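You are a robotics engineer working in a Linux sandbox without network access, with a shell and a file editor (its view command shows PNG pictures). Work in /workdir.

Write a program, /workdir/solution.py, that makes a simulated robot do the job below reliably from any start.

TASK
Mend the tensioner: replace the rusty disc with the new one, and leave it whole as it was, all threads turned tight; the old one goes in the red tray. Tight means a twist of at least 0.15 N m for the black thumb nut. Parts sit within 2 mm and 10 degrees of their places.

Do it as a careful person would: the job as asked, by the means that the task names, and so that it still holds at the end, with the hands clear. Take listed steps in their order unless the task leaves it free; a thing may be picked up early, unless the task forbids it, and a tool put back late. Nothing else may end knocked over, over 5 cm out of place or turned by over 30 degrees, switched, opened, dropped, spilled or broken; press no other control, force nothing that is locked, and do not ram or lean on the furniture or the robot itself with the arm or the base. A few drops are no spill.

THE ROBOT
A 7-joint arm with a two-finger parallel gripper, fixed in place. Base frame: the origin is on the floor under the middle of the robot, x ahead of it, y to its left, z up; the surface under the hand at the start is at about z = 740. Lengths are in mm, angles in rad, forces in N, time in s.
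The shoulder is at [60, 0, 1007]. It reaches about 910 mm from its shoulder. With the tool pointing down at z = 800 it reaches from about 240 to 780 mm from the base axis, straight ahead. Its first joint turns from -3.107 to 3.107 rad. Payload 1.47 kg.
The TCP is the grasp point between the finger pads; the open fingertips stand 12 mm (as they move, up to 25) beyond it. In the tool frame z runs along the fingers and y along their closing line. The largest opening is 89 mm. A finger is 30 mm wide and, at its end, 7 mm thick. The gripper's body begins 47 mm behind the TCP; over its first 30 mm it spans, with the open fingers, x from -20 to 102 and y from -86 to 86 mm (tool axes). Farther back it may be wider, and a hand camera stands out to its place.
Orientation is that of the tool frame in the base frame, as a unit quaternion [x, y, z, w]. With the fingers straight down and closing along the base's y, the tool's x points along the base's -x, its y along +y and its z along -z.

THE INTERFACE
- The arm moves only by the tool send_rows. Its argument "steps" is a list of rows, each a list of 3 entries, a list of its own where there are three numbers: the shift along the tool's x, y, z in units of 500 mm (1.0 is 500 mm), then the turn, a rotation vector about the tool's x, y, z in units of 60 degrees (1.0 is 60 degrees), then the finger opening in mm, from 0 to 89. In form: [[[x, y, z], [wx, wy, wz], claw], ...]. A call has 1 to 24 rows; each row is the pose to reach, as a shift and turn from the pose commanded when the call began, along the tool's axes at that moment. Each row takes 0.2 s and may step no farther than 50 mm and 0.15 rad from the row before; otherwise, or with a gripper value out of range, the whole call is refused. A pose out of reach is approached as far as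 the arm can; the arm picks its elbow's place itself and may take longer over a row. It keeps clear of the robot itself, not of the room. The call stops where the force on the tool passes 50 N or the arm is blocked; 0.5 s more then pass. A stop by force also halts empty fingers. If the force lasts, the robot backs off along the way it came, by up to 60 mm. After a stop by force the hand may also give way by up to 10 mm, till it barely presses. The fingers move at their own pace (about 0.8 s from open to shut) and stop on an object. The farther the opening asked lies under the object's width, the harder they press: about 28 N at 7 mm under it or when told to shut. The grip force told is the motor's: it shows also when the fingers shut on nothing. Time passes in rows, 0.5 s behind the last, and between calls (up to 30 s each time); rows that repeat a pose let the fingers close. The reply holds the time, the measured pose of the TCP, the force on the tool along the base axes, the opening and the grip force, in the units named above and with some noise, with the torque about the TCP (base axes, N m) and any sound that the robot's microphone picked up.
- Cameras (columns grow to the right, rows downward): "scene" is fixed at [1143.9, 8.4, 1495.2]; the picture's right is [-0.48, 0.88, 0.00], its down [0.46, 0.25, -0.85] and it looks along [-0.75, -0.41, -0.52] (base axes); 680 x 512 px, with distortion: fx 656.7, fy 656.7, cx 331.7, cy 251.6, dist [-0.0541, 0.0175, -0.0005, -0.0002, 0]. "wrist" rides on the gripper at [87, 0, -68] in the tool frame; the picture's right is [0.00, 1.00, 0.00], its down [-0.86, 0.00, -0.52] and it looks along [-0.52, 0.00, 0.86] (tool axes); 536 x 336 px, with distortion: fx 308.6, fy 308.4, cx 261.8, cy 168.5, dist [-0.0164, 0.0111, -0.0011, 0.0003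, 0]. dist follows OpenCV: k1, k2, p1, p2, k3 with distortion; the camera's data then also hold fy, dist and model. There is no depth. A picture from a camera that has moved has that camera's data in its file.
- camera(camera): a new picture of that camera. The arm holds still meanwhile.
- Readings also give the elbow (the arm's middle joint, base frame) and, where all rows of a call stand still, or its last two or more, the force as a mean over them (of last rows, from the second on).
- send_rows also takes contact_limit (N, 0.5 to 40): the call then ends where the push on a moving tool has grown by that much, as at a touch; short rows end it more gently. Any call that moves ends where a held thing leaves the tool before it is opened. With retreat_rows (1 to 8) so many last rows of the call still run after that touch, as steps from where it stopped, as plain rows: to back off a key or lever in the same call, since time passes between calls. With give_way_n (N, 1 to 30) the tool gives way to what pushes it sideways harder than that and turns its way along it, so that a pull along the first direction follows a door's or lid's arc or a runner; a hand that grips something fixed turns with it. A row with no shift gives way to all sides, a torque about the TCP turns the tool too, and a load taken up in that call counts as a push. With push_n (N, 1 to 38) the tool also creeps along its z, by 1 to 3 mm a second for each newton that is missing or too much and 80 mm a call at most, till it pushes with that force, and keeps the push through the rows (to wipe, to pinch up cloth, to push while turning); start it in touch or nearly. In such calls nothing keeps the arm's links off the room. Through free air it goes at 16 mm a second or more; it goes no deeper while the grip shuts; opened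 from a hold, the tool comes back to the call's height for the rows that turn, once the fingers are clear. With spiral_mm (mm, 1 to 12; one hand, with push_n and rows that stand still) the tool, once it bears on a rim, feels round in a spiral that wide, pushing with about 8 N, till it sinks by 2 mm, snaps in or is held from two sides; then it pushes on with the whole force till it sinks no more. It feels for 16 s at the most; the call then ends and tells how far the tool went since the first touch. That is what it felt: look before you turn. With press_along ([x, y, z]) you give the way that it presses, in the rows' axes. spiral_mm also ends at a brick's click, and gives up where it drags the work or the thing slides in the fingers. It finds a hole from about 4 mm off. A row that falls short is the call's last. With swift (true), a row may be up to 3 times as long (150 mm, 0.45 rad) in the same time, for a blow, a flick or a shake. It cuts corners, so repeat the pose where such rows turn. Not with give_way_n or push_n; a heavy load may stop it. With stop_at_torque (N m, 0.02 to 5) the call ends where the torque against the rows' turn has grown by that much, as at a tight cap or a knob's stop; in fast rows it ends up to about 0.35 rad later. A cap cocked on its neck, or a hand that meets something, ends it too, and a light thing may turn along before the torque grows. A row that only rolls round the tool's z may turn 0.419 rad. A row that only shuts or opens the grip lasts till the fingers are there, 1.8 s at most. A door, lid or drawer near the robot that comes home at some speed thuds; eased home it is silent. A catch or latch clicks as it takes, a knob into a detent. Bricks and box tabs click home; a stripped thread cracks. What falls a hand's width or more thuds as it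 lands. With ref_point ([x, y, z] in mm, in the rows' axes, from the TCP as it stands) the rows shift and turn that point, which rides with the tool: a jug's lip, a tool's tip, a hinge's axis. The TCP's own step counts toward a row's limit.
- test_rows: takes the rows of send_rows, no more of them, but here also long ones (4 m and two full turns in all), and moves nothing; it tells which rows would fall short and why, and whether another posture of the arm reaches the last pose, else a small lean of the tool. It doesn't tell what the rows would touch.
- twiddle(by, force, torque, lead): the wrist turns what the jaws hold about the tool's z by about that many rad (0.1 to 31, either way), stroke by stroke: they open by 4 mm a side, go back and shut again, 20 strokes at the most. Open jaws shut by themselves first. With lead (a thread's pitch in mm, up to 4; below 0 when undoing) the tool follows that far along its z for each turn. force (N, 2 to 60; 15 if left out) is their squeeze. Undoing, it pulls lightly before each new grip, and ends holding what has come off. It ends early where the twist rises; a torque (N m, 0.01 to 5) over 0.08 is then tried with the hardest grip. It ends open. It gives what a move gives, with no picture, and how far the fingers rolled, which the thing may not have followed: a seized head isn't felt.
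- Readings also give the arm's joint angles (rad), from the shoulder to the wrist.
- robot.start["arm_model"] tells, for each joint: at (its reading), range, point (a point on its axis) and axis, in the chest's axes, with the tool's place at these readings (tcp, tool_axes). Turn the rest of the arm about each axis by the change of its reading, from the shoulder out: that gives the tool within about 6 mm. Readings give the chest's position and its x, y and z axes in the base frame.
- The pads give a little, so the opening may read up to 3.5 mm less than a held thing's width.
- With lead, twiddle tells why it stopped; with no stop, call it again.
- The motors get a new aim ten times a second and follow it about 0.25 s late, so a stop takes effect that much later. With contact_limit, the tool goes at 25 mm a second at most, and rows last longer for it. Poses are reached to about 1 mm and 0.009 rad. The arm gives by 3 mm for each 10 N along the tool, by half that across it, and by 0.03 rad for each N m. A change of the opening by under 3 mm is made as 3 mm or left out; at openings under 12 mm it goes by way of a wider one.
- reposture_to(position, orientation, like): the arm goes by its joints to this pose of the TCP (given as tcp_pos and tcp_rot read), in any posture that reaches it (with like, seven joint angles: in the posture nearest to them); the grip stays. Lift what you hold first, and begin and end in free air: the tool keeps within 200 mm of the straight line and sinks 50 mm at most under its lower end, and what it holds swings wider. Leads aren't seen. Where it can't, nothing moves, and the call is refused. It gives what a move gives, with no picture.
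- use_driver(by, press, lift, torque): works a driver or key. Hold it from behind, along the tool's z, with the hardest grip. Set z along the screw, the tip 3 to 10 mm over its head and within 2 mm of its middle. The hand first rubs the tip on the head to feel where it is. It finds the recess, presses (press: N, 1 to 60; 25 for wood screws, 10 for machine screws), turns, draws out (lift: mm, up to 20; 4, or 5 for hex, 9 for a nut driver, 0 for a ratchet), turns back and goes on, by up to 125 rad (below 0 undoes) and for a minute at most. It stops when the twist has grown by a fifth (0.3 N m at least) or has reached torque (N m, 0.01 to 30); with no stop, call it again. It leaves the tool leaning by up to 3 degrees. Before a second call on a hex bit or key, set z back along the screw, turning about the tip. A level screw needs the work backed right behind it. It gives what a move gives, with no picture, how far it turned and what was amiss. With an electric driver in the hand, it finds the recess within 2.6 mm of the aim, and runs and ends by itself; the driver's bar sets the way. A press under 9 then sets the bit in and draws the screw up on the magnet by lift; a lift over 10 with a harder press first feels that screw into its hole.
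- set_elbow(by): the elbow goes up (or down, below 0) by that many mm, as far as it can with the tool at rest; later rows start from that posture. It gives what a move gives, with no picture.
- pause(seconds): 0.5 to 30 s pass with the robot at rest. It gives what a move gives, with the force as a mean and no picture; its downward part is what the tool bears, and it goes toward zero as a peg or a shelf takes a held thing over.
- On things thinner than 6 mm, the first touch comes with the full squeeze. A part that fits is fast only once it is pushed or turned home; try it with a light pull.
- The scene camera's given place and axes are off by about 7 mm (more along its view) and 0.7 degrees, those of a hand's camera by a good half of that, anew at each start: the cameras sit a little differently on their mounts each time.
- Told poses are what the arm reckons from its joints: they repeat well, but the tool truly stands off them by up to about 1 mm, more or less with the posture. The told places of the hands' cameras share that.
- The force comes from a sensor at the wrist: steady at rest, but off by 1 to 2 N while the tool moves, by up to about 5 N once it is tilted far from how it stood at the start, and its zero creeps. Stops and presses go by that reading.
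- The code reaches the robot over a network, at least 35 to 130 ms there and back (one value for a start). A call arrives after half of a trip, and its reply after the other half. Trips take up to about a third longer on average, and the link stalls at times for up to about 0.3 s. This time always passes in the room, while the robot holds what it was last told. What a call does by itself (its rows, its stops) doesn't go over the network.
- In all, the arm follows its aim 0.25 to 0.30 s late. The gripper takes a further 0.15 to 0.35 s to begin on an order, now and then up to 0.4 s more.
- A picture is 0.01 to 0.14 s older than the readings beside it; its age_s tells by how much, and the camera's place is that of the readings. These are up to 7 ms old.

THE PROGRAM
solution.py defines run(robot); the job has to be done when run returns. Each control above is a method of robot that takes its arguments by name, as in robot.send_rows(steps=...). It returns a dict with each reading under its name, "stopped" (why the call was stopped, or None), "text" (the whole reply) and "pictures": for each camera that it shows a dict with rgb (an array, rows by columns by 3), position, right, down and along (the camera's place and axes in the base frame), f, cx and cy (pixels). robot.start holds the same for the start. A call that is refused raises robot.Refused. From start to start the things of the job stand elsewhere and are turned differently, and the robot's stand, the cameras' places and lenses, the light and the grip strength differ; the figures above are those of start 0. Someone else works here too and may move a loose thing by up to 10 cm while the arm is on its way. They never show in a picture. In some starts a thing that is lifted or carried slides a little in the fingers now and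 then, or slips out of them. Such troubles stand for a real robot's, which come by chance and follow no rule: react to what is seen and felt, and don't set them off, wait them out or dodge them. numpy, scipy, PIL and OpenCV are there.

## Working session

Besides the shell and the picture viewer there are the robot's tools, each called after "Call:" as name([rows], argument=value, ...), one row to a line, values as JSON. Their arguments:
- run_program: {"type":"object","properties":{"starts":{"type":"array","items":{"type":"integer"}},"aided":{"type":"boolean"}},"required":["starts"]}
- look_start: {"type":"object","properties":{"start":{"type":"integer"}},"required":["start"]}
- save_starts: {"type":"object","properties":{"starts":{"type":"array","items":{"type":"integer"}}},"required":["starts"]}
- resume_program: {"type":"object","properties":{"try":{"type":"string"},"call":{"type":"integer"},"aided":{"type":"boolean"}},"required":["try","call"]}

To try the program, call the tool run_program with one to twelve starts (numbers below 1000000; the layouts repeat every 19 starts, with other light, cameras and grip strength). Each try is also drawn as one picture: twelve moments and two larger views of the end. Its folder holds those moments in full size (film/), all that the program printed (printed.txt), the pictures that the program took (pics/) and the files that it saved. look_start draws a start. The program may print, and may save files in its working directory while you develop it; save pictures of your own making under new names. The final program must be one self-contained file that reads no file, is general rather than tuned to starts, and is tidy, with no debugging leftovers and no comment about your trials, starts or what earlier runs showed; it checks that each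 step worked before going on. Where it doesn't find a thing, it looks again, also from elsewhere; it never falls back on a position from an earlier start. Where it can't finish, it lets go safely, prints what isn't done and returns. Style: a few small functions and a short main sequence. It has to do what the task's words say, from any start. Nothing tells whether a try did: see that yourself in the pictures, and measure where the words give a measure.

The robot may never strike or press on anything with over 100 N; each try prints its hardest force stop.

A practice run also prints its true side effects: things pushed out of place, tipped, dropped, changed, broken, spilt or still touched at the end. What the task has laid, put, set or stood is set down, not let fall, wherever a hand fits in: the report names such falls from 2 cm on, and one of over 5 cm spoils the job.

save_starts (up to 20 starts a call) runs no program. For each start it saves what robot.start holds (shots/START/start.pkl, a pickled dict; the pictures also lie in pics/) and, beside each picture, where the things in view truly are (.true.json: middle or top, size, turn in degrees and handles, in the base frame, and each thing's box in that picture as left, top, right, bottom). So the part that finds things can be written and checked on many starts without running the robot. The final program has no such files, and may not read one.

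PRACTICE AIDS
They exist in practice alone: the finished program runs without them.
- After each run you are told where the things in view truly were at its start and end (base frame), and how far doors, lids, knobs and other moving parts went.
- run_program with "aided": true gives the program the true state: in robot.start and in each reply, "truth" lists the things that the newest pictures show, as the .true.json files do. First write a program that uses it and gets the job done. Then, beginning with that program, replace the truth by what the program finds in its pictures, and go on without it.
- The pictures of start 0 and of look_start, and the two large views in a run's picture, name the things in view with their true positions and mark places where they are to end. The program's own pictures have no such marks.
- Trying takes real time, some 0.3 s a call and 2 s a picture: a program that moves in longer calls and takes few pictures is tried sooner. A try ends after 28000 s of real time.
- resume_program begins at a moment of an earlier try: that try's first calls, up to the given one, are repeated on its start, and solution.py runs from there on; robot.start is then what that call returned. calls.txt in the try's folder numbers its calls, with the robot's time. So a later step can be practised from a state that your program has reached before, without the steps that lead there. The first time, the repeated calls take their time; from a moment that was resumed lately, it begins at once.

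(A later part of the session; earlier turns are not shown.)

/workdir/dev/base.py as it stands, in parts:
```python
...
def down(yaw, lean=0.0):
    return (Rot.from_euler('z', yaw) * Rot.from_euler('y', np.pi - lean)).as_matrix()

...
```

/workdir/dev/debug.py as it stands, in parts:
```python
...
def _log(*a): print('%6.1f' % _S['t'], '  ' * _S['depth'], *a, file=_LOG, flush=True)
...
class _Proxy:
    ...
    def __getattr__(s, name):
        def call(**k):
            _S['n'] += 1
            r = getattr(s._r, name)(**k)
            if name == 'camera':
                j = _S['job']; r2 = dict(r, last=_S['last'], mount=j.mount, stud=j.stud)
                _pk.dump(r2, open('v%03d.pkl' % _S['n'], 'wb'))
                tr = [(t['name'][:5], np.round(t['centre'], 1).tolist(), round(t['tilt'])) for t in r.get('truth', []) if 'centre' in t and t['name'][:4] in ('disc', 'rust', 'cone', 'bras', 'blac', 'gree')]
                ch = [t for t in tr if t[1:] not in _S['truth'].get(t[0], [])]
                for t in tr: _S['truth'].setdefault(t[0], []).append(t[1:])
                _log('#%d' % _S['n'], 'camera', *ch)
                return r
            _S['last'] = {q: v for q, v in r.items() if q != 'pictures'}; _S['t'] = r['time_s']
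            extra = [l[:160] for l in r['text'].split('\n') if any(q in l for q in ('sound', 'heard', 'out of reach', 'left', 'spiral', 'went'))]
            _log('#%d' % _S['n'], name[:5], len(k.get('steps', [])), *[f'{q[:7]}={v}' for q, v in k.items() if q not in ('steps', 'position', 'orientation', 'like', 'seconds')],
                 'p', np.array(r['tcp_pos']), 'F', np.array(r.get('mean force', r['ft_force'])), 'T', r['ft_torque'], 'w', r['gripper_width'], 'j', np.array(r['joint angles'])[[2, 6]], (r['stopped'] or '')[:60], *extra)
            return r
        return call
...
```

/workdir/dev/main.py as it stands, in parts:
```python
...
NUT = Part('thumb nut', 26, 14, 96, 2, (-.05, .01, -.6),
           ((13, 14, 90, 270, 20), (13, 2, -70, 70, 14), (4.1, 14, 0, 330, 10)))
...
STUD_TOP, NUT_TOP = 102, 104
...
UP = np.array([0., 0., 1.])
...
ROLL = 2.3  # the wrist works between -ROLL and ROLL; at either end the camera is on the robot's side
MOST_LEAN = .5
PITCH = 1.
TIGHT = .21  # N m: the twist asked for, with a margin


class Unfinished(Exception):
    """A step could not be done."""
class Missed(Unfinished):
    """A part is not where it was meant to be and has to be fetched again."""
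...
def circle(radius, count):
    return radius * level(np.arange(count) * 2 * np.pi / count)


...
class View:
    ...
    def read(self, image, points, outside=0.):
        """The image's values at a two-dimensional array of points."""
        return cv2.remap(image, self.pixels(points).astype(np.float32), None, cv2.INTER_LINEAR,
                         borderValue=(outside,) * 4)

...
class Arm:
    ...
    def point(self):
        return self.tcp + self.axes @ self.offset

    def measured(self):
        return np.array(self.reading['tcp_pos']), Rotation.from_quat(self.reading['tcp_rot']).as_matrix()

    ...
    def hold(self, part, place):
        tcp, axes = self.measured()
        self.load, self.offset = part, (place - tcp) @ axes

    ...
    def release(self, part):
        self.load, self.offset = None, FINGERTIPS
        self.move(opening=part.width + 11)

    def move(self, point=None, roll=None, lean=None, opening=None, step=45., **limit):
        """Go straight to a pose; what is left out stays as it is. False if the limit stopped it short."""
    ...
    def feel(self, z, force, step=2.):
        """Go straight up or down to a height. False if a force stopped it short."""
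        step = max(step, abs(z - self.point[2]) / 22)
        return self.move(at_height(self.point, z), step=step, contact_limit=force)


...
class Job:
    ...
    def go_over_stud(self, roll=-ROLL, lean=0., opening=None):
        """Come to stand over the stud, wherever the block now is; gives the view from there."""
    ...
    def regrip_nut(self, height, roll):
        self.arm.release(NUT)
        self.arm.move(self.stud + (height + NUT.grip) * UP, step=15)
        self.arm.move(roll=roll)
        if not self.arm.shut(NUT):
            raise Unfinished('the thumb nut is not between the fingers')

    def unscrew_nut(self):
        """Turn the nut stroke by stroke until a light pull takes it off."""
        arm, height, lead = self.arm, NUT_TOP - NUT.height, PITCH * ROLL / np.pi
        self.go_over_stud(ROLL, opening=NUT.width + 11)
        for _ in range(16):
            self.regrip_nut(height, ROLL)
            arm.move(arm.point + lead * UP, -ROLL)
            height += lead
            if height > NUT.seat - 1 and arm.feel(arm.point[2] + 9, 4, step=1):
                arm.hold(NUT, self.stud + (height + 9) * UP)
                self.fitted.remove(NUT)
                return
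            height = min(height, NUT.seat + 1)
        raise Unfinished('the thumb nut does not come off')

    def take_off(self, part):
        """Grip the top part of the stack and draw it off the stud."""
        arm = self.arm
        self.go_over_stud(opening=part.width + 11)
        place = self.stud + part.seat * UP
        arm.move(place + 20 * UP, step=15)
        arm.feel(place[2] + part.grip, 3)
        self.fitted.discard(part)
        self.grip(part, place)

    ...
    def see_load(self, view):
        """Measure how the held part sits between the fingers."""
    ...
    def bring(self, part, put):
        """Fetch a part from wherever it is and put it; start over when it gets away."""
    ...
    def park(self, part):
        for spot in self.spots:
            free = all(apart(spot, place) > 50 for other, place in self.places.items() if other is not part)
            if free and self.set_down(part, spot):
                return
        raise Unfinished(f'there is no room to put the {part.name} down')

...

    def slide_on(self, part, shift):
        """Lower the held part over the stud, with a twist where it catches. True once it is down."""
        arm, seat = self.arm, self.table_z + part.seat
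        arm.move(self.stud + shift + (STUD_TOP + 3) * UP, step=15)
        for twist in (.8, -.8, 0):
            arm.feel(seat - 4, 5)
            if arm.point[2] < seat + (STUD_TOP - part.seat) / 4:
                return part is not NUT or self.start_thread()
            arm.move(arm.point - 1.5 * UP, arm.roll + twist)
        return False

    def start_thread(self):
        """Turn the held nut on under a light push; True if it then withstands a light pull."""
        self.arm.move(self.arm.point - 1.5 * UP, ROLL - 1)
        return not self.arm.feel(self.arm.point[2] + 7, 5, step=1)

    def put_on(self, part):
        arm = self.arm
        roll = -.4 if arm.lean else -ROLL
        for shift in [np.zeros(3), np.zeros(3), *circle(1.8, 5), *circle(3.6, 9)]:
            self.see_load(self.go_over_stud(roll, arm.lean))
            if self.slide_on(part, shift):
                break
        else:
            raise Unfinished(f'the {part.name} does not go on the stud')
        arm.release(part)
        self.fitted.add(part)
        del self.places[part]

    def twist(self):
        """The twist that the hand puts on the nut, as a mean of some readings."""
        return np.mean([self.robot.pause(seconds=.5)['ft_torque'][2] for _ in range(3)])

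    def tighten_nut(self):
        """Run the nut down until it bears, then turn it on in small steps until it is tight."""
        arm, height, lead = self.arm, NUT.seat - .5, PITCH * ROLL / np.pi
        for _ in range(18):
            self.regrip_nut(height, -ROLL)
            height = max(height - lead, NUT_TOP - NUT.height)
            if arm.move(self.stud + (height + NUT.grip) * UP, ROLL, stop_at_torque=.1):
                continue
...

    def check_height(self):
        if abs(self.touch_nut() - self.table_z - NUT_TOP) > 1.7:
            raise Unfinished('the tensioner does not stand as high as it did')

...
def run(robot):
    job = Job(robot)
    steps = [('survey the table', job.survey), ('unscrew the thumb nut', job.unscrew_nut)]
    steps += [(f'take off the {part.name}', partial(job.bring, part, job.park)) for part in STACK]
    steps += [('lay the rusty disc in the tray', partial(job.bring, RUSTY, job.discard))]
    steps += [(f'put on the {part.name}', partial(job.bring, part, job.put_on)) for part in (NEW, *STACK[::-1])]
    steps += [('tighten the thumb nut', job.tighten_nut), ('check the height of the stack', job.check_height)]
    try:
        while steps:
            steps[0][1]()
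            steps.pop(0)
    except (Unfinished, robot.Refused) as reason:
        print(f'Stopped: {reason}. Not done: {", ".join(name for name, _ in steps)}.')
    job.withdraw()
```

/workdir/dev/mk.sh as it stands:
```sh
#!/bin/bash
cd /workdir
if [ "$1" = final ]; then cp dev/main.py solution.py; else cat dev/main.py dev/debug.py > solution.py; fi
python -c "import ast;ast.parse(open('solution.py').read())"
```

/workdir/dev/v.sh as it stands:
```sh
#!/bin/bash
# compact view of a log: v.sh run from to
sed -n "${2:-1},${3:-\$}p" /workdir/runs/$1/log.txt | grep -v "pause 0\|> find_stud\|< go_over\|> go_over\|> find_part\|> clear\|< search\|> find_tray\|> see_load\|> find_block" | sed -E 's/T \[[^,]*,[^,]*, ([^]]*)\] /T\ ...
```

```bash
cd /workdir/runs; grep -h " grip" 009_start*/log.txt 009_start*/log.txt | head -0; for s in 0 1 2 3 6 7 8 9 10 11 16 17; do grep -h "^grip t" 009_start$s/log.txt | head -1 | sed -E 's/.* ff ([0-9.]+).*/\1/' ; done | tr '\n' ' '; echo; for s in 23 27; do ../dev/v.sh 013_start$s | grep -B5 -A16 "> slide_on thumb"; echo; done; ../dev/v.sh 013_start20 | grep -A10 "> slide_on new"; ../dev/v.sh 013_start24 | grep -B8 -A26 "! go_over"
```

```text
27.8 28.0 26.2 28.1 27.3 27.7 26.9 27.8 27.8 27.8 27.8 27.6 
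 377.5 #253 5 p [ 215.4 -376.3 890. ] F [-0.2 -0.7 -0.7] T-0.01 w 25.7 
 379.2 #254 6 p [ 222.7 -505.9 889.5] F [-0.2 -0.2 -0.6] T0.0 w 25.7 
 380.3 #256 camera ('black', [223.0, -506.0, 871.0], 0)
 380.3 < find_stud [ 221.1 -505.7 740. ] 
 380.3 hold thumb nut [ 221.6 -508.2 863.8] offset [-2.4 0.3 25.4]
 380.3 > slide_on thumb nut [0. 0. 0.]
 381.3 #257 2 p [ 222.9 -503.9 869.8] F [ 0. -0.3 -0.6] T-0.01 w 25.7 
 383.0 #258 7 c5 p [ 221.9 -503.9 865.8] F [-0.7 -0.3 -0.3] T-0.01 w 25.7 STOP6
 385.0 #259 7 p [ 222.2 -505.3 865.9] F [-2.8 0.1 3.6] T0.0 w 25.7 
 386.2 #260 4 c5 p [ 222.3 -504.6 865.8] F [-2.2 -0.4 0.6] T-0.01 w 25.7 STOP3
 388.1 #261 7 p [ 221.9 -503.9 865.2] F [-2.1 -0.3 1.6] T-0.01 w 25.7 
 389.4 #262 4 c5 p [ 221.2 -504. 861.5] F [-3. -1.2 -0.5] T-0.01 w 25.7 STOP3
 389.4 > start_thread 
 394.5 #263 23 p [ 220.9 -504.5 860.8] F [-1.9 6.8 3. ] T-0.02 w 25.7 
 396.1 #264 5 p [ 220.8 -504.6 860.7] F [0.2 5.5 2.6] T0.0 w 25.7 
 397.9 #265 7 c5 p [ 220.8 -504.5 860.6] F [-0.6 0.3 -1.2] T-0.01 w 25.7 STOP6
 397.9 < start_thread True 
 397.9 < slide_on True 
 399.2 #266 1 p [ 220.9 -504.5 860.7] F [-0.2 -0.3 -0.6] T0.0 w 36.7 
 399.2 > tighten_nut 
 399.2 > regrip_nut 95.50 -2.30
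 399.9 #267 1 p [ 220.8 -504.5 860.6] F [-0.2 -0.3 -0.6] T0.0 w 36.7 

 403.9 #256 13 p [402.2 158.6 890.5] F [-0.3 0.2 0.1] T0.01 w 25.6 
 405.8 #257 6 p [489.8 253.3 890.7] F [-0.2 0.1 0.3] T0.01 w 25.6 
 406.9 #259 camera ('black', [488.0, 253.0, 872.0], 0)
 406.9 < find_stud [489.7 252.8 739.9] 
 406.9 hold thumb nut [490.1 253.1 864.3] offset [-0.6 0.9 26. ]
 406.9 > slide_on thumb nut [0. 0. 0.]
 408.1 #260 2 p [488.2 252.6 870.6] F [0. 0.2 0.2] T0.0 w 25.6 
 410.0 #261 7 c5 p [489.3 252. 865.4] F [-0.2 0.1 0.8] T0.01 w 25.6 STOP6
 412.1 #262 7 p [489.1 252.1 865.4] F [ 1.9 -1.6 2.5] T0.0 w 25.6 
 413.4 #263 3 c5 p [488.5 251.8 865.3] F [ 2. -1.4 1.8] T0.0 w 25.6 STOP3
 415.5 #264 7 p [488.8 251.7 865.1] F [ 1.4 -0.9 2.9] T0.0 w 25.6 
 416.7 #265 3 c5 p [489.9 252. 861.2] F [ 2.7 -1. 1.4] T-0.01 w 25.6 STOP3
 416.7 > start_thread 
 422.2 #266 23 p [488.3 252.3 860.7] F [-3.4 -3.5 4.6] T0.02 w 25.6 
 423.9 #267 5 p [488.5 252.6 860.6] F [-1.7 -1.4 2.7] T0.02 w 25.6 
 425.5 #268 7 c5 p [488.6 252.6 860.6] F [-5.6 -1.8 -0.6] T-0.03 w 25.6 STOP5
 425.5 < start_thread True 
 425.5 < slide_on True 
 427.6 #269 1 p [490.1 252.9 860.4] F [-0.2 0.2 0.2] T0.02 w 36.8 
 427.6 > tighten_nut 
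 427.6 > regrip_nut 95.50 -2.30
 428.5 #270 1 p [490.1 252.9 860.4] F [-0.1 0.2 0.1] T0.01 w 36.8 

 263.2 > slide_on new disc [0. 0. 0.]
 264.5 #174 2 p [473.4 324.9 868. ] F [-0.3 0. 0.4] T-0.01 w 27.5 
 266.0 #175 22 c5 p [472.9 324.8 862.9] F [-0.4 -0.6 0.1] T0.01 w 27.5 STOP4
 268.0 #176 7 p [472.1 325.4 860.9] F [-3.1 -1.2 -0.4] T0.0 w 27.5 
 273.1 #177 22 c5 p [472. 325.7 820.8] F [-1.7 -0.6 0. ] T0.01 w 27.5 STOP22
 273.1 < slide_on True 
 274.3 #178 1 p [473.1 325.2 820.7] F [-0.8 -0.3 -0. ] T0.01 w 38.7 
 274.3 > bring upper disc
 274.3 > pick_up upper disc 0
 274.3 > locate upper disc [372.2 268.4 740.4] ()
 275.9 #179 5 p [472.9 325.6 889.9] F [-0.4 -0.6 -0.1] T0.01 w 38.7 
 281.5 #186 6 c3 p [385. 21.1 764.2] F [0. 0.3 0.2] T0.0 w 39.2 STOP6
 282.3 #187 1 p [384.8 21.2 765. ] F [0.1 0.1 0.3] T0.02 w 39.2 
 282.3 > grip upper disc [384.6 20.6 739.6]
 283.6 #188 1 p [384.8 21.3 765.2] F [ 0. 0.2 -0. ] T0.01 w 28.0 
 283.6 hold upper disc [384.6 20.6 739.6] offset [-0.2 -0.6 25.6]
 286.9 #189 13 c12 p [384.4 21.1 815.4] F [ 0. 0.3 -0.4] T0.0 w 28.0 
 286.9 > put_on upper disc
 288.7 #190 5 p [384.5 20.4 889.9] F [ 0. 0.3 -0.2] T0.0 w 17.2 stopped in row 5: the held thing left the tool; the commande heard: thud sto
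 288.7 ! go_over_stud Missed the upper disc has slipped
 288.7 ! put_on Missed the upper disc has slipped
 288.7 > recover upper disc
 290.0 #191 1 p [384.6 20.4 889.8] F [ 0.1 0.1 -0.2] T0.01 w 39.2 
 290.0 > pick_up upper disc 1
 290.0 > locate upper disc [384.1 19.8 739.6] ()
 291.5 #192 1 p [383.8 20. 914.5] F [ 0.1 0.2 -0.1] T0.0 w 88.8 
 292.6 #194 camera ('disc', [386.0, 23.0, 742.0], 180)
 292.6 < find_part [384.9 22.6 739.6] 
 292.6 < locate . 
 292.6 < clear_rolls (-2.30,-2.01,-1.72,-1.44,-1.15,2.30,2.01,-0.86) 
 294.2 #195 1 p [385.1 23. 889.1] F [-0.1 0.1 -0.1] T0.0 w 38.4 
 295.6 #196 4 p [385.2 22.6 809.4] F [-0.1 0.2 -0.1] T0.01 w 38.4 
 296.6 #198 camera
 296.6 < find_part [385.6 21.9 739.6] 
 297.5 #199 1 p [385.9 21.7 804.4] F [-0.1 0.1 0.1] T0.01 w 38.4 
 299.9 #200 9 c3 p [386.1 21.6 770.2] F [0.1 0.1 0. ] T0.01 w 38.4 
 301.7 #201 6 c3 p [385.9 21.7 764. ] F [-0.1 -0.1 0.5] T0.01 w 38.4 STOP6
 302.5 #202 1 p [385.9 21.7 764. ] F [-0.1 0. 0.3] T0.01 w 38.4 
 302.5 > grip upper disc [385.6 21.9 739.6]
 303.9 #203 1 p [386.1 21.9 765.2] F [-0.2 0. 0.1] T0.01 w 27.6 
 303.9 hold upper disc [385.6 21.9 739.6] offset [ 0.4 -0.3 25.6]
 307.1 #204 13 c12 p [385.6 21.8 815.1] F [-0.1 -0.1 -0.3] T0.0 w 27.6 
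 307.1 > put_on upper disc
 308.6 #205 5 p [385.5 22.1 889.8] F [ 0.1 0.3 -0.4] T0.0 w 27.6 
 310.8 #206 8 p [502.1 174.3 889.7] F [ 0.1 0.3 -0.4] T-0.01 w 27.6 
 311.9 #208 camera ('disc', [501.0, 176.0, 867.0], 179)
```

```bash
cd /workdir/dev; python - <<'EOF'
s=open('main.py').read()
def rep(a,b,n=1):
    global s
    assert s.count(a)==n,(a,s.count(a))
    s=s.replace(a,b)
def cut(a,b,new):
    global s
    i=s.index(a); j=s.index(b,i)
    s=s[:i]+new+s[j:]
rep("PITCH = 1.\nTIGHT = .21  # N m: the twist asked for, with a margin\n","LEAD = ROLL / np.pi  # how far the nut goes along its 1 mm thread in one stroke of the wrist\nTIGHT = .17  # N m: the twist asked for, with a margin\n")
cut("    def unscrew_nut","    def take_off",'''    def pull_nut(self, height):
        """Give the gripped nut a light pull; True if it comes off."""
        if not self.arm.feel(self.arm.point[2] + 9, 4, step=1):
            return False
        self.arm.hold(NUT, self.stud + (height + 9) * UP)
        self.fitted.remove(NUT)
        return True

    def unscrew_nut(self):
        """Turn the nut stroke by stroke until a light pull takes it off."""
        arm, height = self.arm, NUT_TOP - NUT.height
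        self.go_over_stud(ROLL, opening=NUT.width + 11)
        for _ in range(16):
            self.regrip_nut(height, ROLL)
            arm.move(arm.point + LEAD * UP, -ROLL)
            height = min(height + LEAD, NUT.seat + 1)
            if height > NUT.seat - 1 and self.pull_nut(height):
                return
        raise Unfinished('the thumb nut does not come off')

''')
cut("    def slide_on","    def check_height",'''    def slide_on(self, part, shift):
        """Lower the held part over the stud, with a twist where it catches. True once it is down."""
        arm, seat = self.arm, self.table_z + part.seat
        arm.move(self.stud + shift + (STUD_TOP + 3) * UP, step=15)
        for twist in (.8, -.8, 0):
            arm.feel(seat - 4, 5)
            if arm.point[2] < seat + (STUD_TOP - part.seat) / 4:
                return True
            arm.move(arm.point - 1.5 * UP, arm.roll + twist)
        return False

    def put_on(self, part):
        """Put the held part in its place on the stud, or else put it down to be gripped anew."""
        arm = self.arm
        roll = -.4 if arm.lean else -ROLL
        for shift in [np.zeros(3), np.zeros(3), *circle(1.8, 5)]:
            self.see_load(self.go_over_stud(roll, arm.lean))
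            if self.slide_on(part, shift):
                arm.release(part)
                self.fitted.add(part)
                self.places.pop(part, None)
                return
        self.park(part)
        raise Missed(f'the {part.name} does not go on the stud')

    def start_thread(self):
        """Turn the nut on under a light push until it withstands a light pull."""
        for _ in range(4):
            self.go_over_stud(opening=NUT.width + 11)
            self.regrip_nut(NUT.seat, -ROLL)
            self.arm.move(self.arm.point - 2 * UP)
            self.arm.move(roll=ROLL)
            if not self.pull_nut(NUT.seat - 2):
                return
            self.bring(NUT, self.put_on)
        raise Unfinished('the thumb nut does not take on its thread')

    def run_nut_down(self):
        """Turn the nut stroke by stroke until it bears."""
        height = NUT.seat - LEAD
        for _ in range(16):
            self.regrip_nut(height, -ROLL)
            height = max(height - LEAD, NUT_TOP - NUT.height)
            if not self.arm.move(self.stud + (height + NUT.grip) * UP, ROLL, stop_at_torque=.1):
                return self.arm.release(NUT)
        raise Unfinished('the thumb nut does not come to bear')

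    def tighten_nut(self):
        """Turn the nut on in small steps, pressing the block to the table, until the twist stays high enough."""
        arm = self.arm
        for _ in range(8):
            self.go_over_stud(opening=NUT.width + 11)
            self.regrip_nut(NUT_TOP - NUT.height + 1, -ROLL)
            arm.move(arm.point - 2.5 * UP)
            twists = []
            while len(twists) < 25:
                arm.move(roll=arm.roll + .1)
                twists.append(arm.reading['ft_torque'][2])
                if np.sum(np.array(twists[-8:]) > TIGHT) >= 5:
                    return arm.release(NUT)
            arm.release(NUT)
        raise Unfinished('the thumb nut does not get tight')

''')
rep("""    steps += [('tighten the thumb nut', job.tighten_nut), ('check the height of the stack', job.check_height)]""",
"""    steps += [('start the nut on its thread', job.start_thread), ('run it down', job.run_nut_down),
              ('tighten it', job.tighten_nut), ('check the height of the stack', job.check_height)]""")
open('main.py','w').write(s)
d=open('debug.py').read()
d=d.replace("round(t['tilt']))","round(t['tilt']), *([round(t['yaw'])] if t['name'][:4] in ('blac', 'gree') else []))")
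d=d.replace("""                _log('#%d' % _S['n'], 'camera', *ch)
""","""                _log('#%d' % _S['n'], 'camera', *ch)
                if j.arm.load and 'truth' in r:
                    tcp, ax = j.arm.measured()
                    for t in r['truth']:
                        if 'centre' in t and np.linalg.norm(t['centre'] - tcp) < 45 and t['size'][0] < 40:
                            _log('inhand', t['name'][:5], (t['centre'] - t['size'][2] / 2 * UP - tcp) @ ax - j.arm.offset, 'tilt', t['tilt'])
""")
open('debug.py','w').write(d)
EOF
./mk.sh
```

```text
(no output)
```

Call:
run_program(starts=[28,29,30,31,32,33,34,35,36,37,38,42], aided=true)

```text
start 28: the program ran to its end; ended at 514 s after 347 calls; force stops 0; side effects: none; picture: runs/015_start28/film.png
truly, at the start (base frame, mm): green service block middle [514.0, 371.0, 791.0], turned -89.0 degrees; disc middle [614.0, 476.0, 760.0], turned 95.0 degrees; disc middle [514.0, 371.0, 804.0], turned -89.0 degrees; brass pressure washer middle [514.0, 371.0, 810.0], turned -89.0 degrees; cone spring middle [514.0, 371.0, 822.0], turned -89.0 degrees; black thumb nut middle [514.0, 371.0, 837.0], turned -89.0 degrees; rusty disc middle [514.0, 371.0, 800.0], turned -89.0 degrees; red tray top [614.0, 124.0, 744.0], turned -66.0 degrees; red tray middle [614.0, 124.0, 751.0], turned -66.0 degrees; yellow t-shirt middle [722.0, -144.0, 748.0], its own corners (two of the hem, then the upper outer ends) [[788.0, -23.0, 742.0], [781.0, -24.0, 756.0], [859.0, -124.0, 749.0], [868.0, -135.0, 750.0]], the middle of its top edge [626.0, -46.0, 763.0], 32% lying open
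truly, at the end (base frame, mm): green service block middle [514.0, 371.0, 791.0], turned -89.0 degrees; disc middle [515.0, 370.0, 800.0], turned 48.0 degrees; disc middle [514.0, 371.0, 804.0], turned -90.0 degrees; brass pressure washer middle [514.0, 370.0, 810.0], turned -88.0 degrees; cone spring middle [514.0, 370.0, 822.0], turned -88.0 degrees; black thumb nut middle [514.0, 371.0, 837.0], turned 90.0 degrees; rusty disc middle [615.0, 122.0, 746.0], turned -116.0 degrees; red tray top [614.0, 124.0, 744.0], turned -66.0 degrees; red tray middle [614.0, 124.0, 751.0], turned -66.0 degrees; peg board middle [638.0, 539.0, 752.0], turned -85.0 degrees

start 29: the program ran to its end; ended at 536 s after 343 calls; force stops 0; side effects: none; picture: runs/015_start29/film.png
truly, at the start (base frame, mm): green service block middle [639.0, 301.0, 791.0], turned -84.0 degrees; disc middle [661.0, 426.0, 760.0], turned 80.0 degrees; disc middle [639.0, 301.0, 804.0], turned -84.0 degrees; brass pressure washer middle [639.0, 301.0, 810.0], turned -84.0 degrees; cone spring middle [639.0, 301.0, 822.0], turned -84.0 degrees; black thumb nut middle [639.0, 301.0, 837.0], turned -84.0 degrees; rusty disc middle [639.0, 301.0, 800.0], turned -84.0 degrees; red tray top [672.0, 98.0, 744.0], turned -67.0 degrees; red tray middle [672.0, 98.0, 751.0], turned -67.0 degrees
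truly, at the end (base frame, mm): green service block middle [639.0, 301.0, 791.0], turned -84.0 degrees; disc middle [640.0, 301.0, 800.0], turned 72.0 degrees; disc middle [639.0, 301.0, 804.0], turned -84.0 degrees; brass pressure washer middle [639.0, 300.0, 810.0], turned -84.0 degrees; cone spring middle [639.0, 301.0, 822.0], turned -84.0 degrees; black thumb nut middle [639.0, 301.0, 837.0], turned 115.0 degrees; rusty disc middle [673.0, 96.0, 746.0], turned -103.0 degrees; red tray top [672.0, 98.0, 744.0], turned -67.0 degrees; red tray middle [672.0, 98.0, 751.0], turned -67.0 degrees; peg board middle [701.0, 480.0, 752.0], turned -100.0 degrees; tensioner leaflet middle [929.0, 324.0, 873.0], turned -100.0 degrees

start 30: the program ran to its end; ended at 507 s after 342 calls; force stops 0; side effects: none; picture: runs/015_start30/film.png
truly, at the start (base frame, mm): green service block middle [475.0, 316.0, 791.0], turned -123.0 degrees; disc middle [485.0, 441.0, 760.0], turned 87.0 degrees; disc middle [475.0, 316.0, 804.0], turned -123.0 degrees; brass pressure washer middle [475.0, 316.0, 810.0], turned -123.0 degrees; cone spring middle [475.0, 316.0, 822.0], turned -123.0 degrees; black thumb nut middle [475.0, 316.0, 837.0], turned -123.0 degrees; rusty disc middle [475.0, 316.0, 800.0], turned -123.0 degrees; red tray top [503.0, 62.0, 744.0], turned -99.0 degrees; red tray middle [503.0, 62.0, 751.0], turned -99.0 degrees; yellow t-shirt middle [622.0, -194.0, 748.0], its own corners (two of the hem, then the upper outer ends) [[688.0, -73.0, 742.0], [681.0, -74.0, 756.0], [759.0, -174.0, 749.0], [768.0, -185.0, 750.0]], the middle of its top edge [526.0, -97.0, 763.0], 32% lying open
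truly, at the end (base frame, mm): green service block middle [475.0, 316.0, 791.0], turned -123.0 degrees; disc middle [475.0, 316.0, 800.0], turned 144.0 degrees; disc middle [475.0, 316.0, 804.0], turned -124.0 degrees; brass pressure washer middle [475.0, 316.0, 810.0], turned -124.0 degrees; cone spring middle [475.0, 316.0, 822.0], turned -124.0 degrees; black thumb nut middle [475.0, 316.0, 837.0], turned 124.0 degrees; rusty disc middle [504.0, 62.0, 746.0], turned -154.0 degrees; red tray top [503.0, 62.0, 744.0], turned -99.0 degrees; red tray middle [503.0, 62.0, 751.0], turned -99.0 degrees; peg board middle [519.0, 499.0, 752.0], turned -93.0 degrees; tensioner leaflet middle [770.0, 293.0, 873.0], turned -86.0 degrees

start 31: the program ran to its end; ended at 507 s after 337 calls; force stops 0; side effects: none; picture: runs/015_start31/film.png
truly, at the start (base frame, mm): green service block middle [588.0, 226.0, 791.0], turned -101.0 degrees; disc middle [517.0, 366.0, 760.0], turned 111.0 degrees; disc middle [588.0, 226.0, 804.0], turned -101.0 degrees; brass pressure washer middle [588.0, 226.0, 810.0], turned -101.0 degrees; cone spring middle [588.0, 226.0, 822.0], turned -101.0 degrees; black thumb nut middle [588.0, 226.0, 837.0], turned -101.0 degrees; rusty disc middle [588.0, 226.0, 800.0], turned -101.0 degrees; red tray top [500.0, 46.0, 744.0], turned -92.0 degrees; red tray middle [500.0, 46.0, 751.0], turned -92.0 degrees; peg board middle [524.0, 432.0, 752.0], turned -69.0 degrees; tensioner leaflet middle [780.0, 170.0, 873.0], turned -97.0 degrees
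truly, at the end (base frame, mm): green service block middle [588.0, 226.0, 791.0], turned -102.0 degrees; disc middle [588.0, 226.0, 800.0], turned 145.0 degrees; disc middle [588.0, 226.0, 804.0], turned -102.0 degrees; brass pressure washer middle [588.0, 226.0, 810.0], turned -86.0 degrees; cone spring middle [589.0, 225.0, 822.0], turned -102.0 degrees; black thumb nut middle [588.0, 226.0, 837.0], turned 65.0 degrees; rusty disc middle [501.0, 46.0, 746.0], turned -120.0 degrees; red tray top [500.0, 46.0, 744.0], turned -92.0 degrees; red tray middle [500.0, 46.0, 751.0], turned -92.0 degrees; peg board middle [524.0, 432.0, 752.0], turned -69.0 degrees; tensioner leaflet middle [780.0, 170.0, 873.0], turned -97.0 degrees

start 32: the program ran to its end; ended at 529 s after 337 calls; force stops 0; side effects: none; picture: runs/015_start32/film.png
truly, at the start (base frame, mm): green service block middle [651.0, 191.0, 791.0], turned -64.0 degrees; disc middle [626.0, 325.0, 760.0], turned 100.0 degrees; disc middle [651.0, 191.0, 804.0], turned -64.0 degrees; brass pressure washer middle [651.0, 191.0, 810.0], turned -64.0 degrees; cone spring middle [651.0, 191.0, 822.0], turned -64.0 degrees; black thumb nut middle [651.0, 191.0, 837.0], turned -64.0 degrees; rusty disc middle [651.0, 191.0, 800.0], turned -64.0 degrees; red tray top [581.0, 11.0, 744.0], turned -112.0 degrees; red tray middle [581.0, 11.0, 751.0], turned -112.0 degrees
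truly, at the end (base frame, mm): green service block middle [651.0, 191.0, 791.0], turned -64.0 degrees; disc middle [651.0, 191.0, 800.0], turned 137.0 degrees; disc middle [651.0, 191.0, 804.0], turned -63.0 degrees; brass pressure washer middle [652.0, 191.0, 810.0], turned -31.0 degrees; cone spring middle [652.0, 190.0, 822.0], turned -48.0 degrees; black thumb nut middle [651.0, 191.0, 837.0], turned 150.0 degrees; rusty disc middle [581.0, 9.0, 746.0], turned -79.0 degrees; red tray top [581.0, 11.0, 744.0], turned -112.0 degrees; red tray middle [581.0, 11.0, 751.0], turned -112.0 degrees; peg board middle [645.0, 389.0, 752.0], turned -80.0 degrees; tensioner leaflet middle [908.0, 160.0, 873.0], turned -78.0 degrees

start 33: the program ran to its end; ended at 504 s after 340 calls; force stops 0; side effects: none; picture: runs/015_start33/film.png
truly, at the start (base frame, mm): green service block middle [599.0, 339.0, 791.0], turned -134.0 degrees; disc middle [570.0, 469.0, 760.0], turned 101.0 degrees; disc middle [599.0, 339.0, 804.0], turned -134.0 degrees; brass pressure washer middle [599.0, 339.0, 810.0], turned -134.0 degrees; cone spring middle [599.0, 339.0, 822.0], turned -134.0 degrees; black thumb nut middle [599.0, 339.0, 837.0], turned -134.0 degrees; rusty disc middle [599.0, 339.0, 800.0], turned -134.0 degrees; red tray top [594.0, 112.0, 744.0], turned -92.0 degrees
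truly, at the end (base frame, mm): green service block middle [599.0, 339.0, 791.0], turned -134.0 degrees; disc middle [599.0, 339.0, 800.0], turned 44.0 degrees; disc middle [598.0, 340.0, 804.0], turned -133.0 degrees; brass pressure washer middle [599.0, 340.0, 810.0], turned -116.0 degrees; cone spring middle [599.0, 340.0, 822.0], turned -134.0 degrees; black thumb nut middle [599.0, 339.0, 837.0], turned 42.0 degrees; rusty disc middle [597.0, 112.0, 746.0], turned -153.0 degrees; red tray top [595.0, 112.0, 744.0], turned -92.0 degrees; red tray middle [595.0, 112.0, 751.0], turned -92.0 degrees; peg board middle [588.0, 534.0, 752.0], turned -79.0 degrees; tensioner leaflet middle [850.0, 283.0, 873.0], turned -99.0 degrees

start 34: the program ran to its end; ended at 522 s after 341 calls; force stops 0; side effects: none; picture: runs/015_start34/film.png
truly, at the start (base frame, mm): green service block middle [656.0, 196.0, 791.0], turned -89.0 degrees; disc middle [614.0, 366.0, 760.0], turned 81.0 degrees; disc middle [656.0, 196.0, 804.0], turned -89.0 degrees; brass pressure washer middle [656.0, 196.0, 810.0], turned -89.0 degrees; cone spring middle [656.0, 196.0, 822.0], turned -89.0 degrees; black thumb nut middle [656.0, 196.0, 837.0], turned -89.0 degrees; rusty disc middle [656.0, 196.0, 800.0], turned -89.0 degrees; red tray top [690.0, 13.0, 744.0], turned -75.0 degrees
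truly, at the end (base frame, mm): green service block middle [656.0, 196.0, 791.0], turned -89.0 degrees; disc middle [655.0, 196.0, 800.0], turned -47.0 degrees; disc middle [655.0, 196.0, 804.0], turned -91.0 degrees; brass pressure washer middle [656.0, 197.0, 810.0], turned -90.0 degrees; cone spring middle [656.0, 197.0, 822.0], turned -90.0 degrees; black thumb nut middle [656.0, 196.0, 837.0], turned 110.0 degrees; rusty disc middle [691.0, 12.0, 746.0], turned -107.0 degrees; red tray top [690.0, 13.0, 744.0], turned -75.0 degrees; red tray middle [690.0, 13.0, 751.0], turned -75.0 degrees; peg board middle [652.0, 421.0, 752.0], turned -99.0 degrees; tensioner leaflet middle [925.0, 225.0, 873.0], turned -105.0 degrees

start 35: the program ran to its end; ended at 522 s after 358 calls; force stops 0; side effects: none; picture: runs/015_start35/film.png
truly, at the start (base frame, mm): green service block middle [195.0, -468.0, 791.0], turned 135.0 degrees; disc middle [388.0, -473.0, 760.0], turned 0.0 degrees; disc middle [195.0, -468.0, 804.0], turned 135.0 degrees; brass pressure washer middle [195.0, -468.0, 810.0], turned 135.0 degrees; cone spring middle [195.0, -468.0, 822.0], turned 135.0 degrees; black thumb nut middle [195.0, -468.0, 837.0], turned 135.0 degrees; rusty disc middle [195.0, -468.0, 800.0], turned 135.0 degrees; red tray top [28.0, -479.0, 744.0], turned -161.0 degrees; red tray middle [28.0, -479.0, 751.0], turned -161.0 degrees; yellow t-shirt middle [-244.0, -572.0, 748.0], its own corners (two of the hem, then the upper outer ends) [[-123.0, -638.0, 742.0], [-125.0, -631.0, 756.0], [-225.0, -709.0, 749.0], [-235.0, -718.0, 750.0]], the middle of its top edge [-147.0, -476.0, 763.0], 32% lying open
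truly, at the end (base frame, mm): green service block middle [195.0, -468.0, 791.0], turned 135.0 degrees; disc middle [195.0, -469.0, 800.0], turned 30.0 degrees; disc middle [195.0, -468.0, 804.0], turned 174.0 degrees; brass pressure washer middle [194.0, -468.0, 810.0], turned 136.0 degrees; cone spring middle [194.0, -468.0, 822.0], turned 168.0 degrees; black thumb nut middle [195.0, -468.0, 837.0], turned -15.0 degrees; rusty disc middle [28.0, -480.0, 746.0], turned 116.0 degrees; red tray top [28.0, -479.0, 744.0], turned -161.0 degrees; red tray middle [28.0, -479.0, 751.0], turned -161.0 degrees; tensioner leaflet middle [190.0, -713.0, 873.0], turned -173.0 degrees; peg board middle [448.0, -503.0, 752.0], turned -180.0 degrees

start 36: the program ran to its end; ended at 522 s after 351 calls; force stops 0; side effects: none; picture: runs/015_start36/film.png
truly, at the start (base frame, mm): green service block middle [412.0, 356.0, 791.0], turned -86.0 degrees; disc middle [493.0, 478.0, 760.0], turned 120.0 degrees; disc middle [412.0, 356.0, 804.0], turned -86.0 degrees; brass pressure washer middle [412.0, 356.0, 810.0], turned -86.0 degrees; cone spring middle [412.0, 356.0, 822.0], turned -86.0 degrees; black thumb nut middle [412.0, 356.0, 837.0], turned -86.0 degrees; rusty disc middle [412.0, 356.0, 800.0], turned -86.0 degrees; red tray top [514.0, 111.0, 744.0], turned -112.0 degrees; red tray middle [514.0, 111.0, 751.0], turned -112.0 degrees; yellow t-shirt middle [622.0, -144.0, 748.0], its own corners (two of the hem, then the upper outer ends) [[688.0, -23.0, 742.0], [681.0, -24.0, 756.0], [759.0, -124.0, 749.0], [768.0, -135.0, 750.0]], the middle of its top edge [526.0, -47.0, 763.0], 32% lying open
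truly, at the end (base frame, mm): green service block middle [412.0, 356.0, 791.0], turned -86.0 degrees; disc middle [412.0, 356.0, 800.0], turned 167.0 degrees; disc middle [412.0, 356.0, 804.0], turned -86.0 degrees; brass pressure washer middle [412.0, 356.0, 810.0], turned -86.0 degrees; cone spring middle [412.0, 356.0, 822.0], turned -25.0 degrees; black thumb nut middle [412.0, 356.0, 837.0], turned 93.0 degrees; rusty disc middle [514.0, 111.0, 746.0], turned -117.0 degrees; red tray top [514.0, 111.0, 744.0], turned -112.0 degrees; red tray middle [514.0, 111.0, 751.0], turned -112.0 degrees; peg board middle [488.0, 545.0, 752.0], turned -60.0 degrees

start 37: the program ran to its end; ended at 509 s after 337 calls; force stops 0; side effects: none; picture: runs/015_start37/film.png
truly, at the start (base frame, mm): green service block middle [478.0, 151.0, 791.0], turned -81.0 degrees; disc middle [568.0, 331.0, 760.0], turned 90.0 degrees; disc middle [478.0, 151.0, 804.0], turned -81.0 degrees; brass pressure washer middle [478.0, 151.0, 810.0], turned -81.0 degrees; cone spring middle [478.0, 151.0, 822.0], turned -81.0 degrees; black thumb nut middle [478.0, 151.0, 837.0], turned -81.0 degrees; rusty disc middle [478.0, 151.0, 800.0], turned -81.0 degrees; red tray top [532.0, -36.0, 744.0], turned -74.0 degrees; red tray middle [532.0, -36.0, 751.0], turned -74.0 degrees; peg board middle [598.0, 391.0, 752.0], turned -90.0 degrees
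truly, at the end (base frame, mm): green service block middle [478.0, 151.0, 791.0], turned -81.0 degrees; disc middle [479.0, 151.0, 800.0], turned 124.0 degrees; disc middle [478.0, 151.0, 804.0], turned -80.0 degrees; brass pressure washer middle [478.0, 151.0, 810.0], turned -80.0 degrees; cone spring middle [478.0, 151.0, 822.0], turned -80.0 degrees; black thumb nut middle [478.0, 151.0, 837.0], turned 151.0 degrees; rusty disc middle [537.0, -35.0, 746.0], turned -104.0 degrees; red tray top [533.0, -36.0, 744.0], turned -74.0 degrees; red tray middle [533.0, -36.0, 751.0], turned -74.0 degrees; peg board middle [598.0, 391.0, 752.0], turned -90.0 degrees

start 38: the program ran to its end; ended at 527 s after 344 calls; force stops 0; side effects: none; picture: runs/015_start38/film.png
truly, at the start (base frame, mm): green service block middle [277.0, -511.0, 791.0], turned 143.0 degrees; disc middle [422.0, -419.0, 760.0], turned 8.0 degrees; disc middle [277.0, -511.0, 804.0], turned 143.0 degrees; brass pressure washer middle [277.0, -511.0, 810.0], turned 143.0 degrees; cone spring middle [277.0, -511.0, 822.0], turned 143.0 degrees; black thumb nut middle [277.0, -511.0, 837.0], turned 143.0 degrees; rusty disc middle [277.0, -511.0, 800.0], turned 143.0 degrees; red tray top [94.0, -430.0, 744.0], turned 146.0 degrees; red tray middle [94.0, -430.0, 751.0], turned 146.0 degrees; yellow t-shirt middle [-194.0, -572.0, 748.0], its own corners (two of the hem, then the upper outer ends) [[-73.0, -638.0, 742.0], [-75.0, -631.0, 756.0], [-175.0, -709.0, 749.0], [-185.0, -718.0, 750.0]], the middle of its top edge [-97.0, -476.0, 763.0], 32% lying open
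truly, at the end (base frame, mm): green service block middle [277.0, -511.0, 791.0], turned 143.0 degrees; disc middle [277.0, -511.0, 800.0], turned -108.0 degrees; disc middle [277.0, -511.0, 804.0], turned 144.0 degrees; brass pressure washer middle [276.0, -511.0, 810.0], turned 143.0 degrees; cone spring middle [277.0, -511.0, 822.0], turned 144.0 degrees; black thumb nut middle [277.0, -511.0, 837.0], turned -38.0 degrees; rusty disc middle [93.0, -431.0, 746.0], turned 126.0 degrees; red tray top [94.0, -430.0, 744.0], turned 146.0 degrees; red tray middle [94.0, -430.0, 751.0], turned 146.0 degrees; peg board middle [486.0, -440.0, 752.0], turned -172.0 degrees; tensioner leaflet middle [291.0, -760.0, 873.0], turned 162.0 degrees

start 42: the program ran to its end; ended at 505 s after 336 calls; force stops 0; side effects: none; picture: runs/015_start42/film.png
truly, at the start (base frame, mm): green service block middle [221.0, -504.0, 791.0], turned -174.0 degrees; disc middle [388.0, -473.0, 760.0], turned 0.0 degrees; disc middle [221.0, -504.0, 804.0], turned -174.0 degrees; brass pressure washer middle [221.0, -504.0, 810.0], turned -174.0 degrees; cone spring middle [221.0, -504.0, 822.0], turned -174.0 degrees; black thumb nut middle [221.0, -504.0, 837.0], turned -174.0 degrees; rusty disc middle [221.0, -504.0, 800.0], turned -174.0 degrees; red tray top [66.0, -425.0, 744.0], turned 162.0 degrees; red tray middle [66.0, -425.0, 751.0], turned 162.0 degrees
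truly, at the end (base frame, mm): green service block middle [221.0, -504.0, 791.0], turned -174.0 degrees; disc middle [221.0, -504.0, 800.0], turned 33.0 degrees; disc middle [222.0, -504.0, 804.0], turned -173.0 degrees; brass pressure washer middle [221.0, -504.0, 810.0], turned -174.0 degrees; cone spring middle [221.0, -503.0, 822.0], turned -173.0 degrees; black thumb nut middle [221.0, -504.0, 837.0], turned 4.0 degrees; rusty disc middle [64.0, -426.0, 746.0], turned 170.0 degrees; red tray top [66.0, -425.0, 744.0], turned 162.0 degrees; red tray middle [66.0, -425.0, 751.0], turned 162.0 degrees; peg board middle [448.0, -503.0, 752.0], turned 180.0 degrees; tensioner leaflet middle [281.0, -739.0, 873.0], turned 170.0 degrees
```

```bash
cd /workdir; ls; ls runs | tail -30; wc -l dev/main.py; cat dev/mk.sh dev/v.sh
```

```text
dev
pics
runs
shots
solution.py
start0
009_start3
009_start6
009_start7
009_start8
009_start9
010_start7
011_start7
012_start0
012_start16
012_start6
012_start7
013_start20
013_start21
013_start22
013_start23
013_start24
013_start27
014_start22
015_start28
015_start29
015_start30
015_start31
015_start32
015_start33
015_start34
015_start35
015_start36
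015_start37
015_start38
015_start42
763 dev/main.py
#!/bin/bash
cd /workdir
if [ "$1" = final ]; then cp dev/main.py solution.py; else cat dev/main.py dev/debug.py > solution.py; fi
python -c "import ast;ast.parse(open('solution.py').read())"
#!/bin/bash
# compact view of a log: v.sh run from to
sed -n "${2:-1},${3:-\$}p" /workdir/runs/$1/log.txt | grep -v "pause 0\|> find_stud\|< go_over\|> go_over\|> find_part\|> clear\|< search\|> find_tray\|> see_load\|> find_block" | sed -E 's/T \[[^,]*,[^,]*, ([^]]*)\] /T\1 /; s/ j \[[^]]*\]//; s/stopped in row ([0-9]+): the force.*/STOP\1/; s/ +/ /g; s/cpu 0.[0-9]//; s/send_ //; s/contact=/c/' | cut -c1-${W:-140}
```

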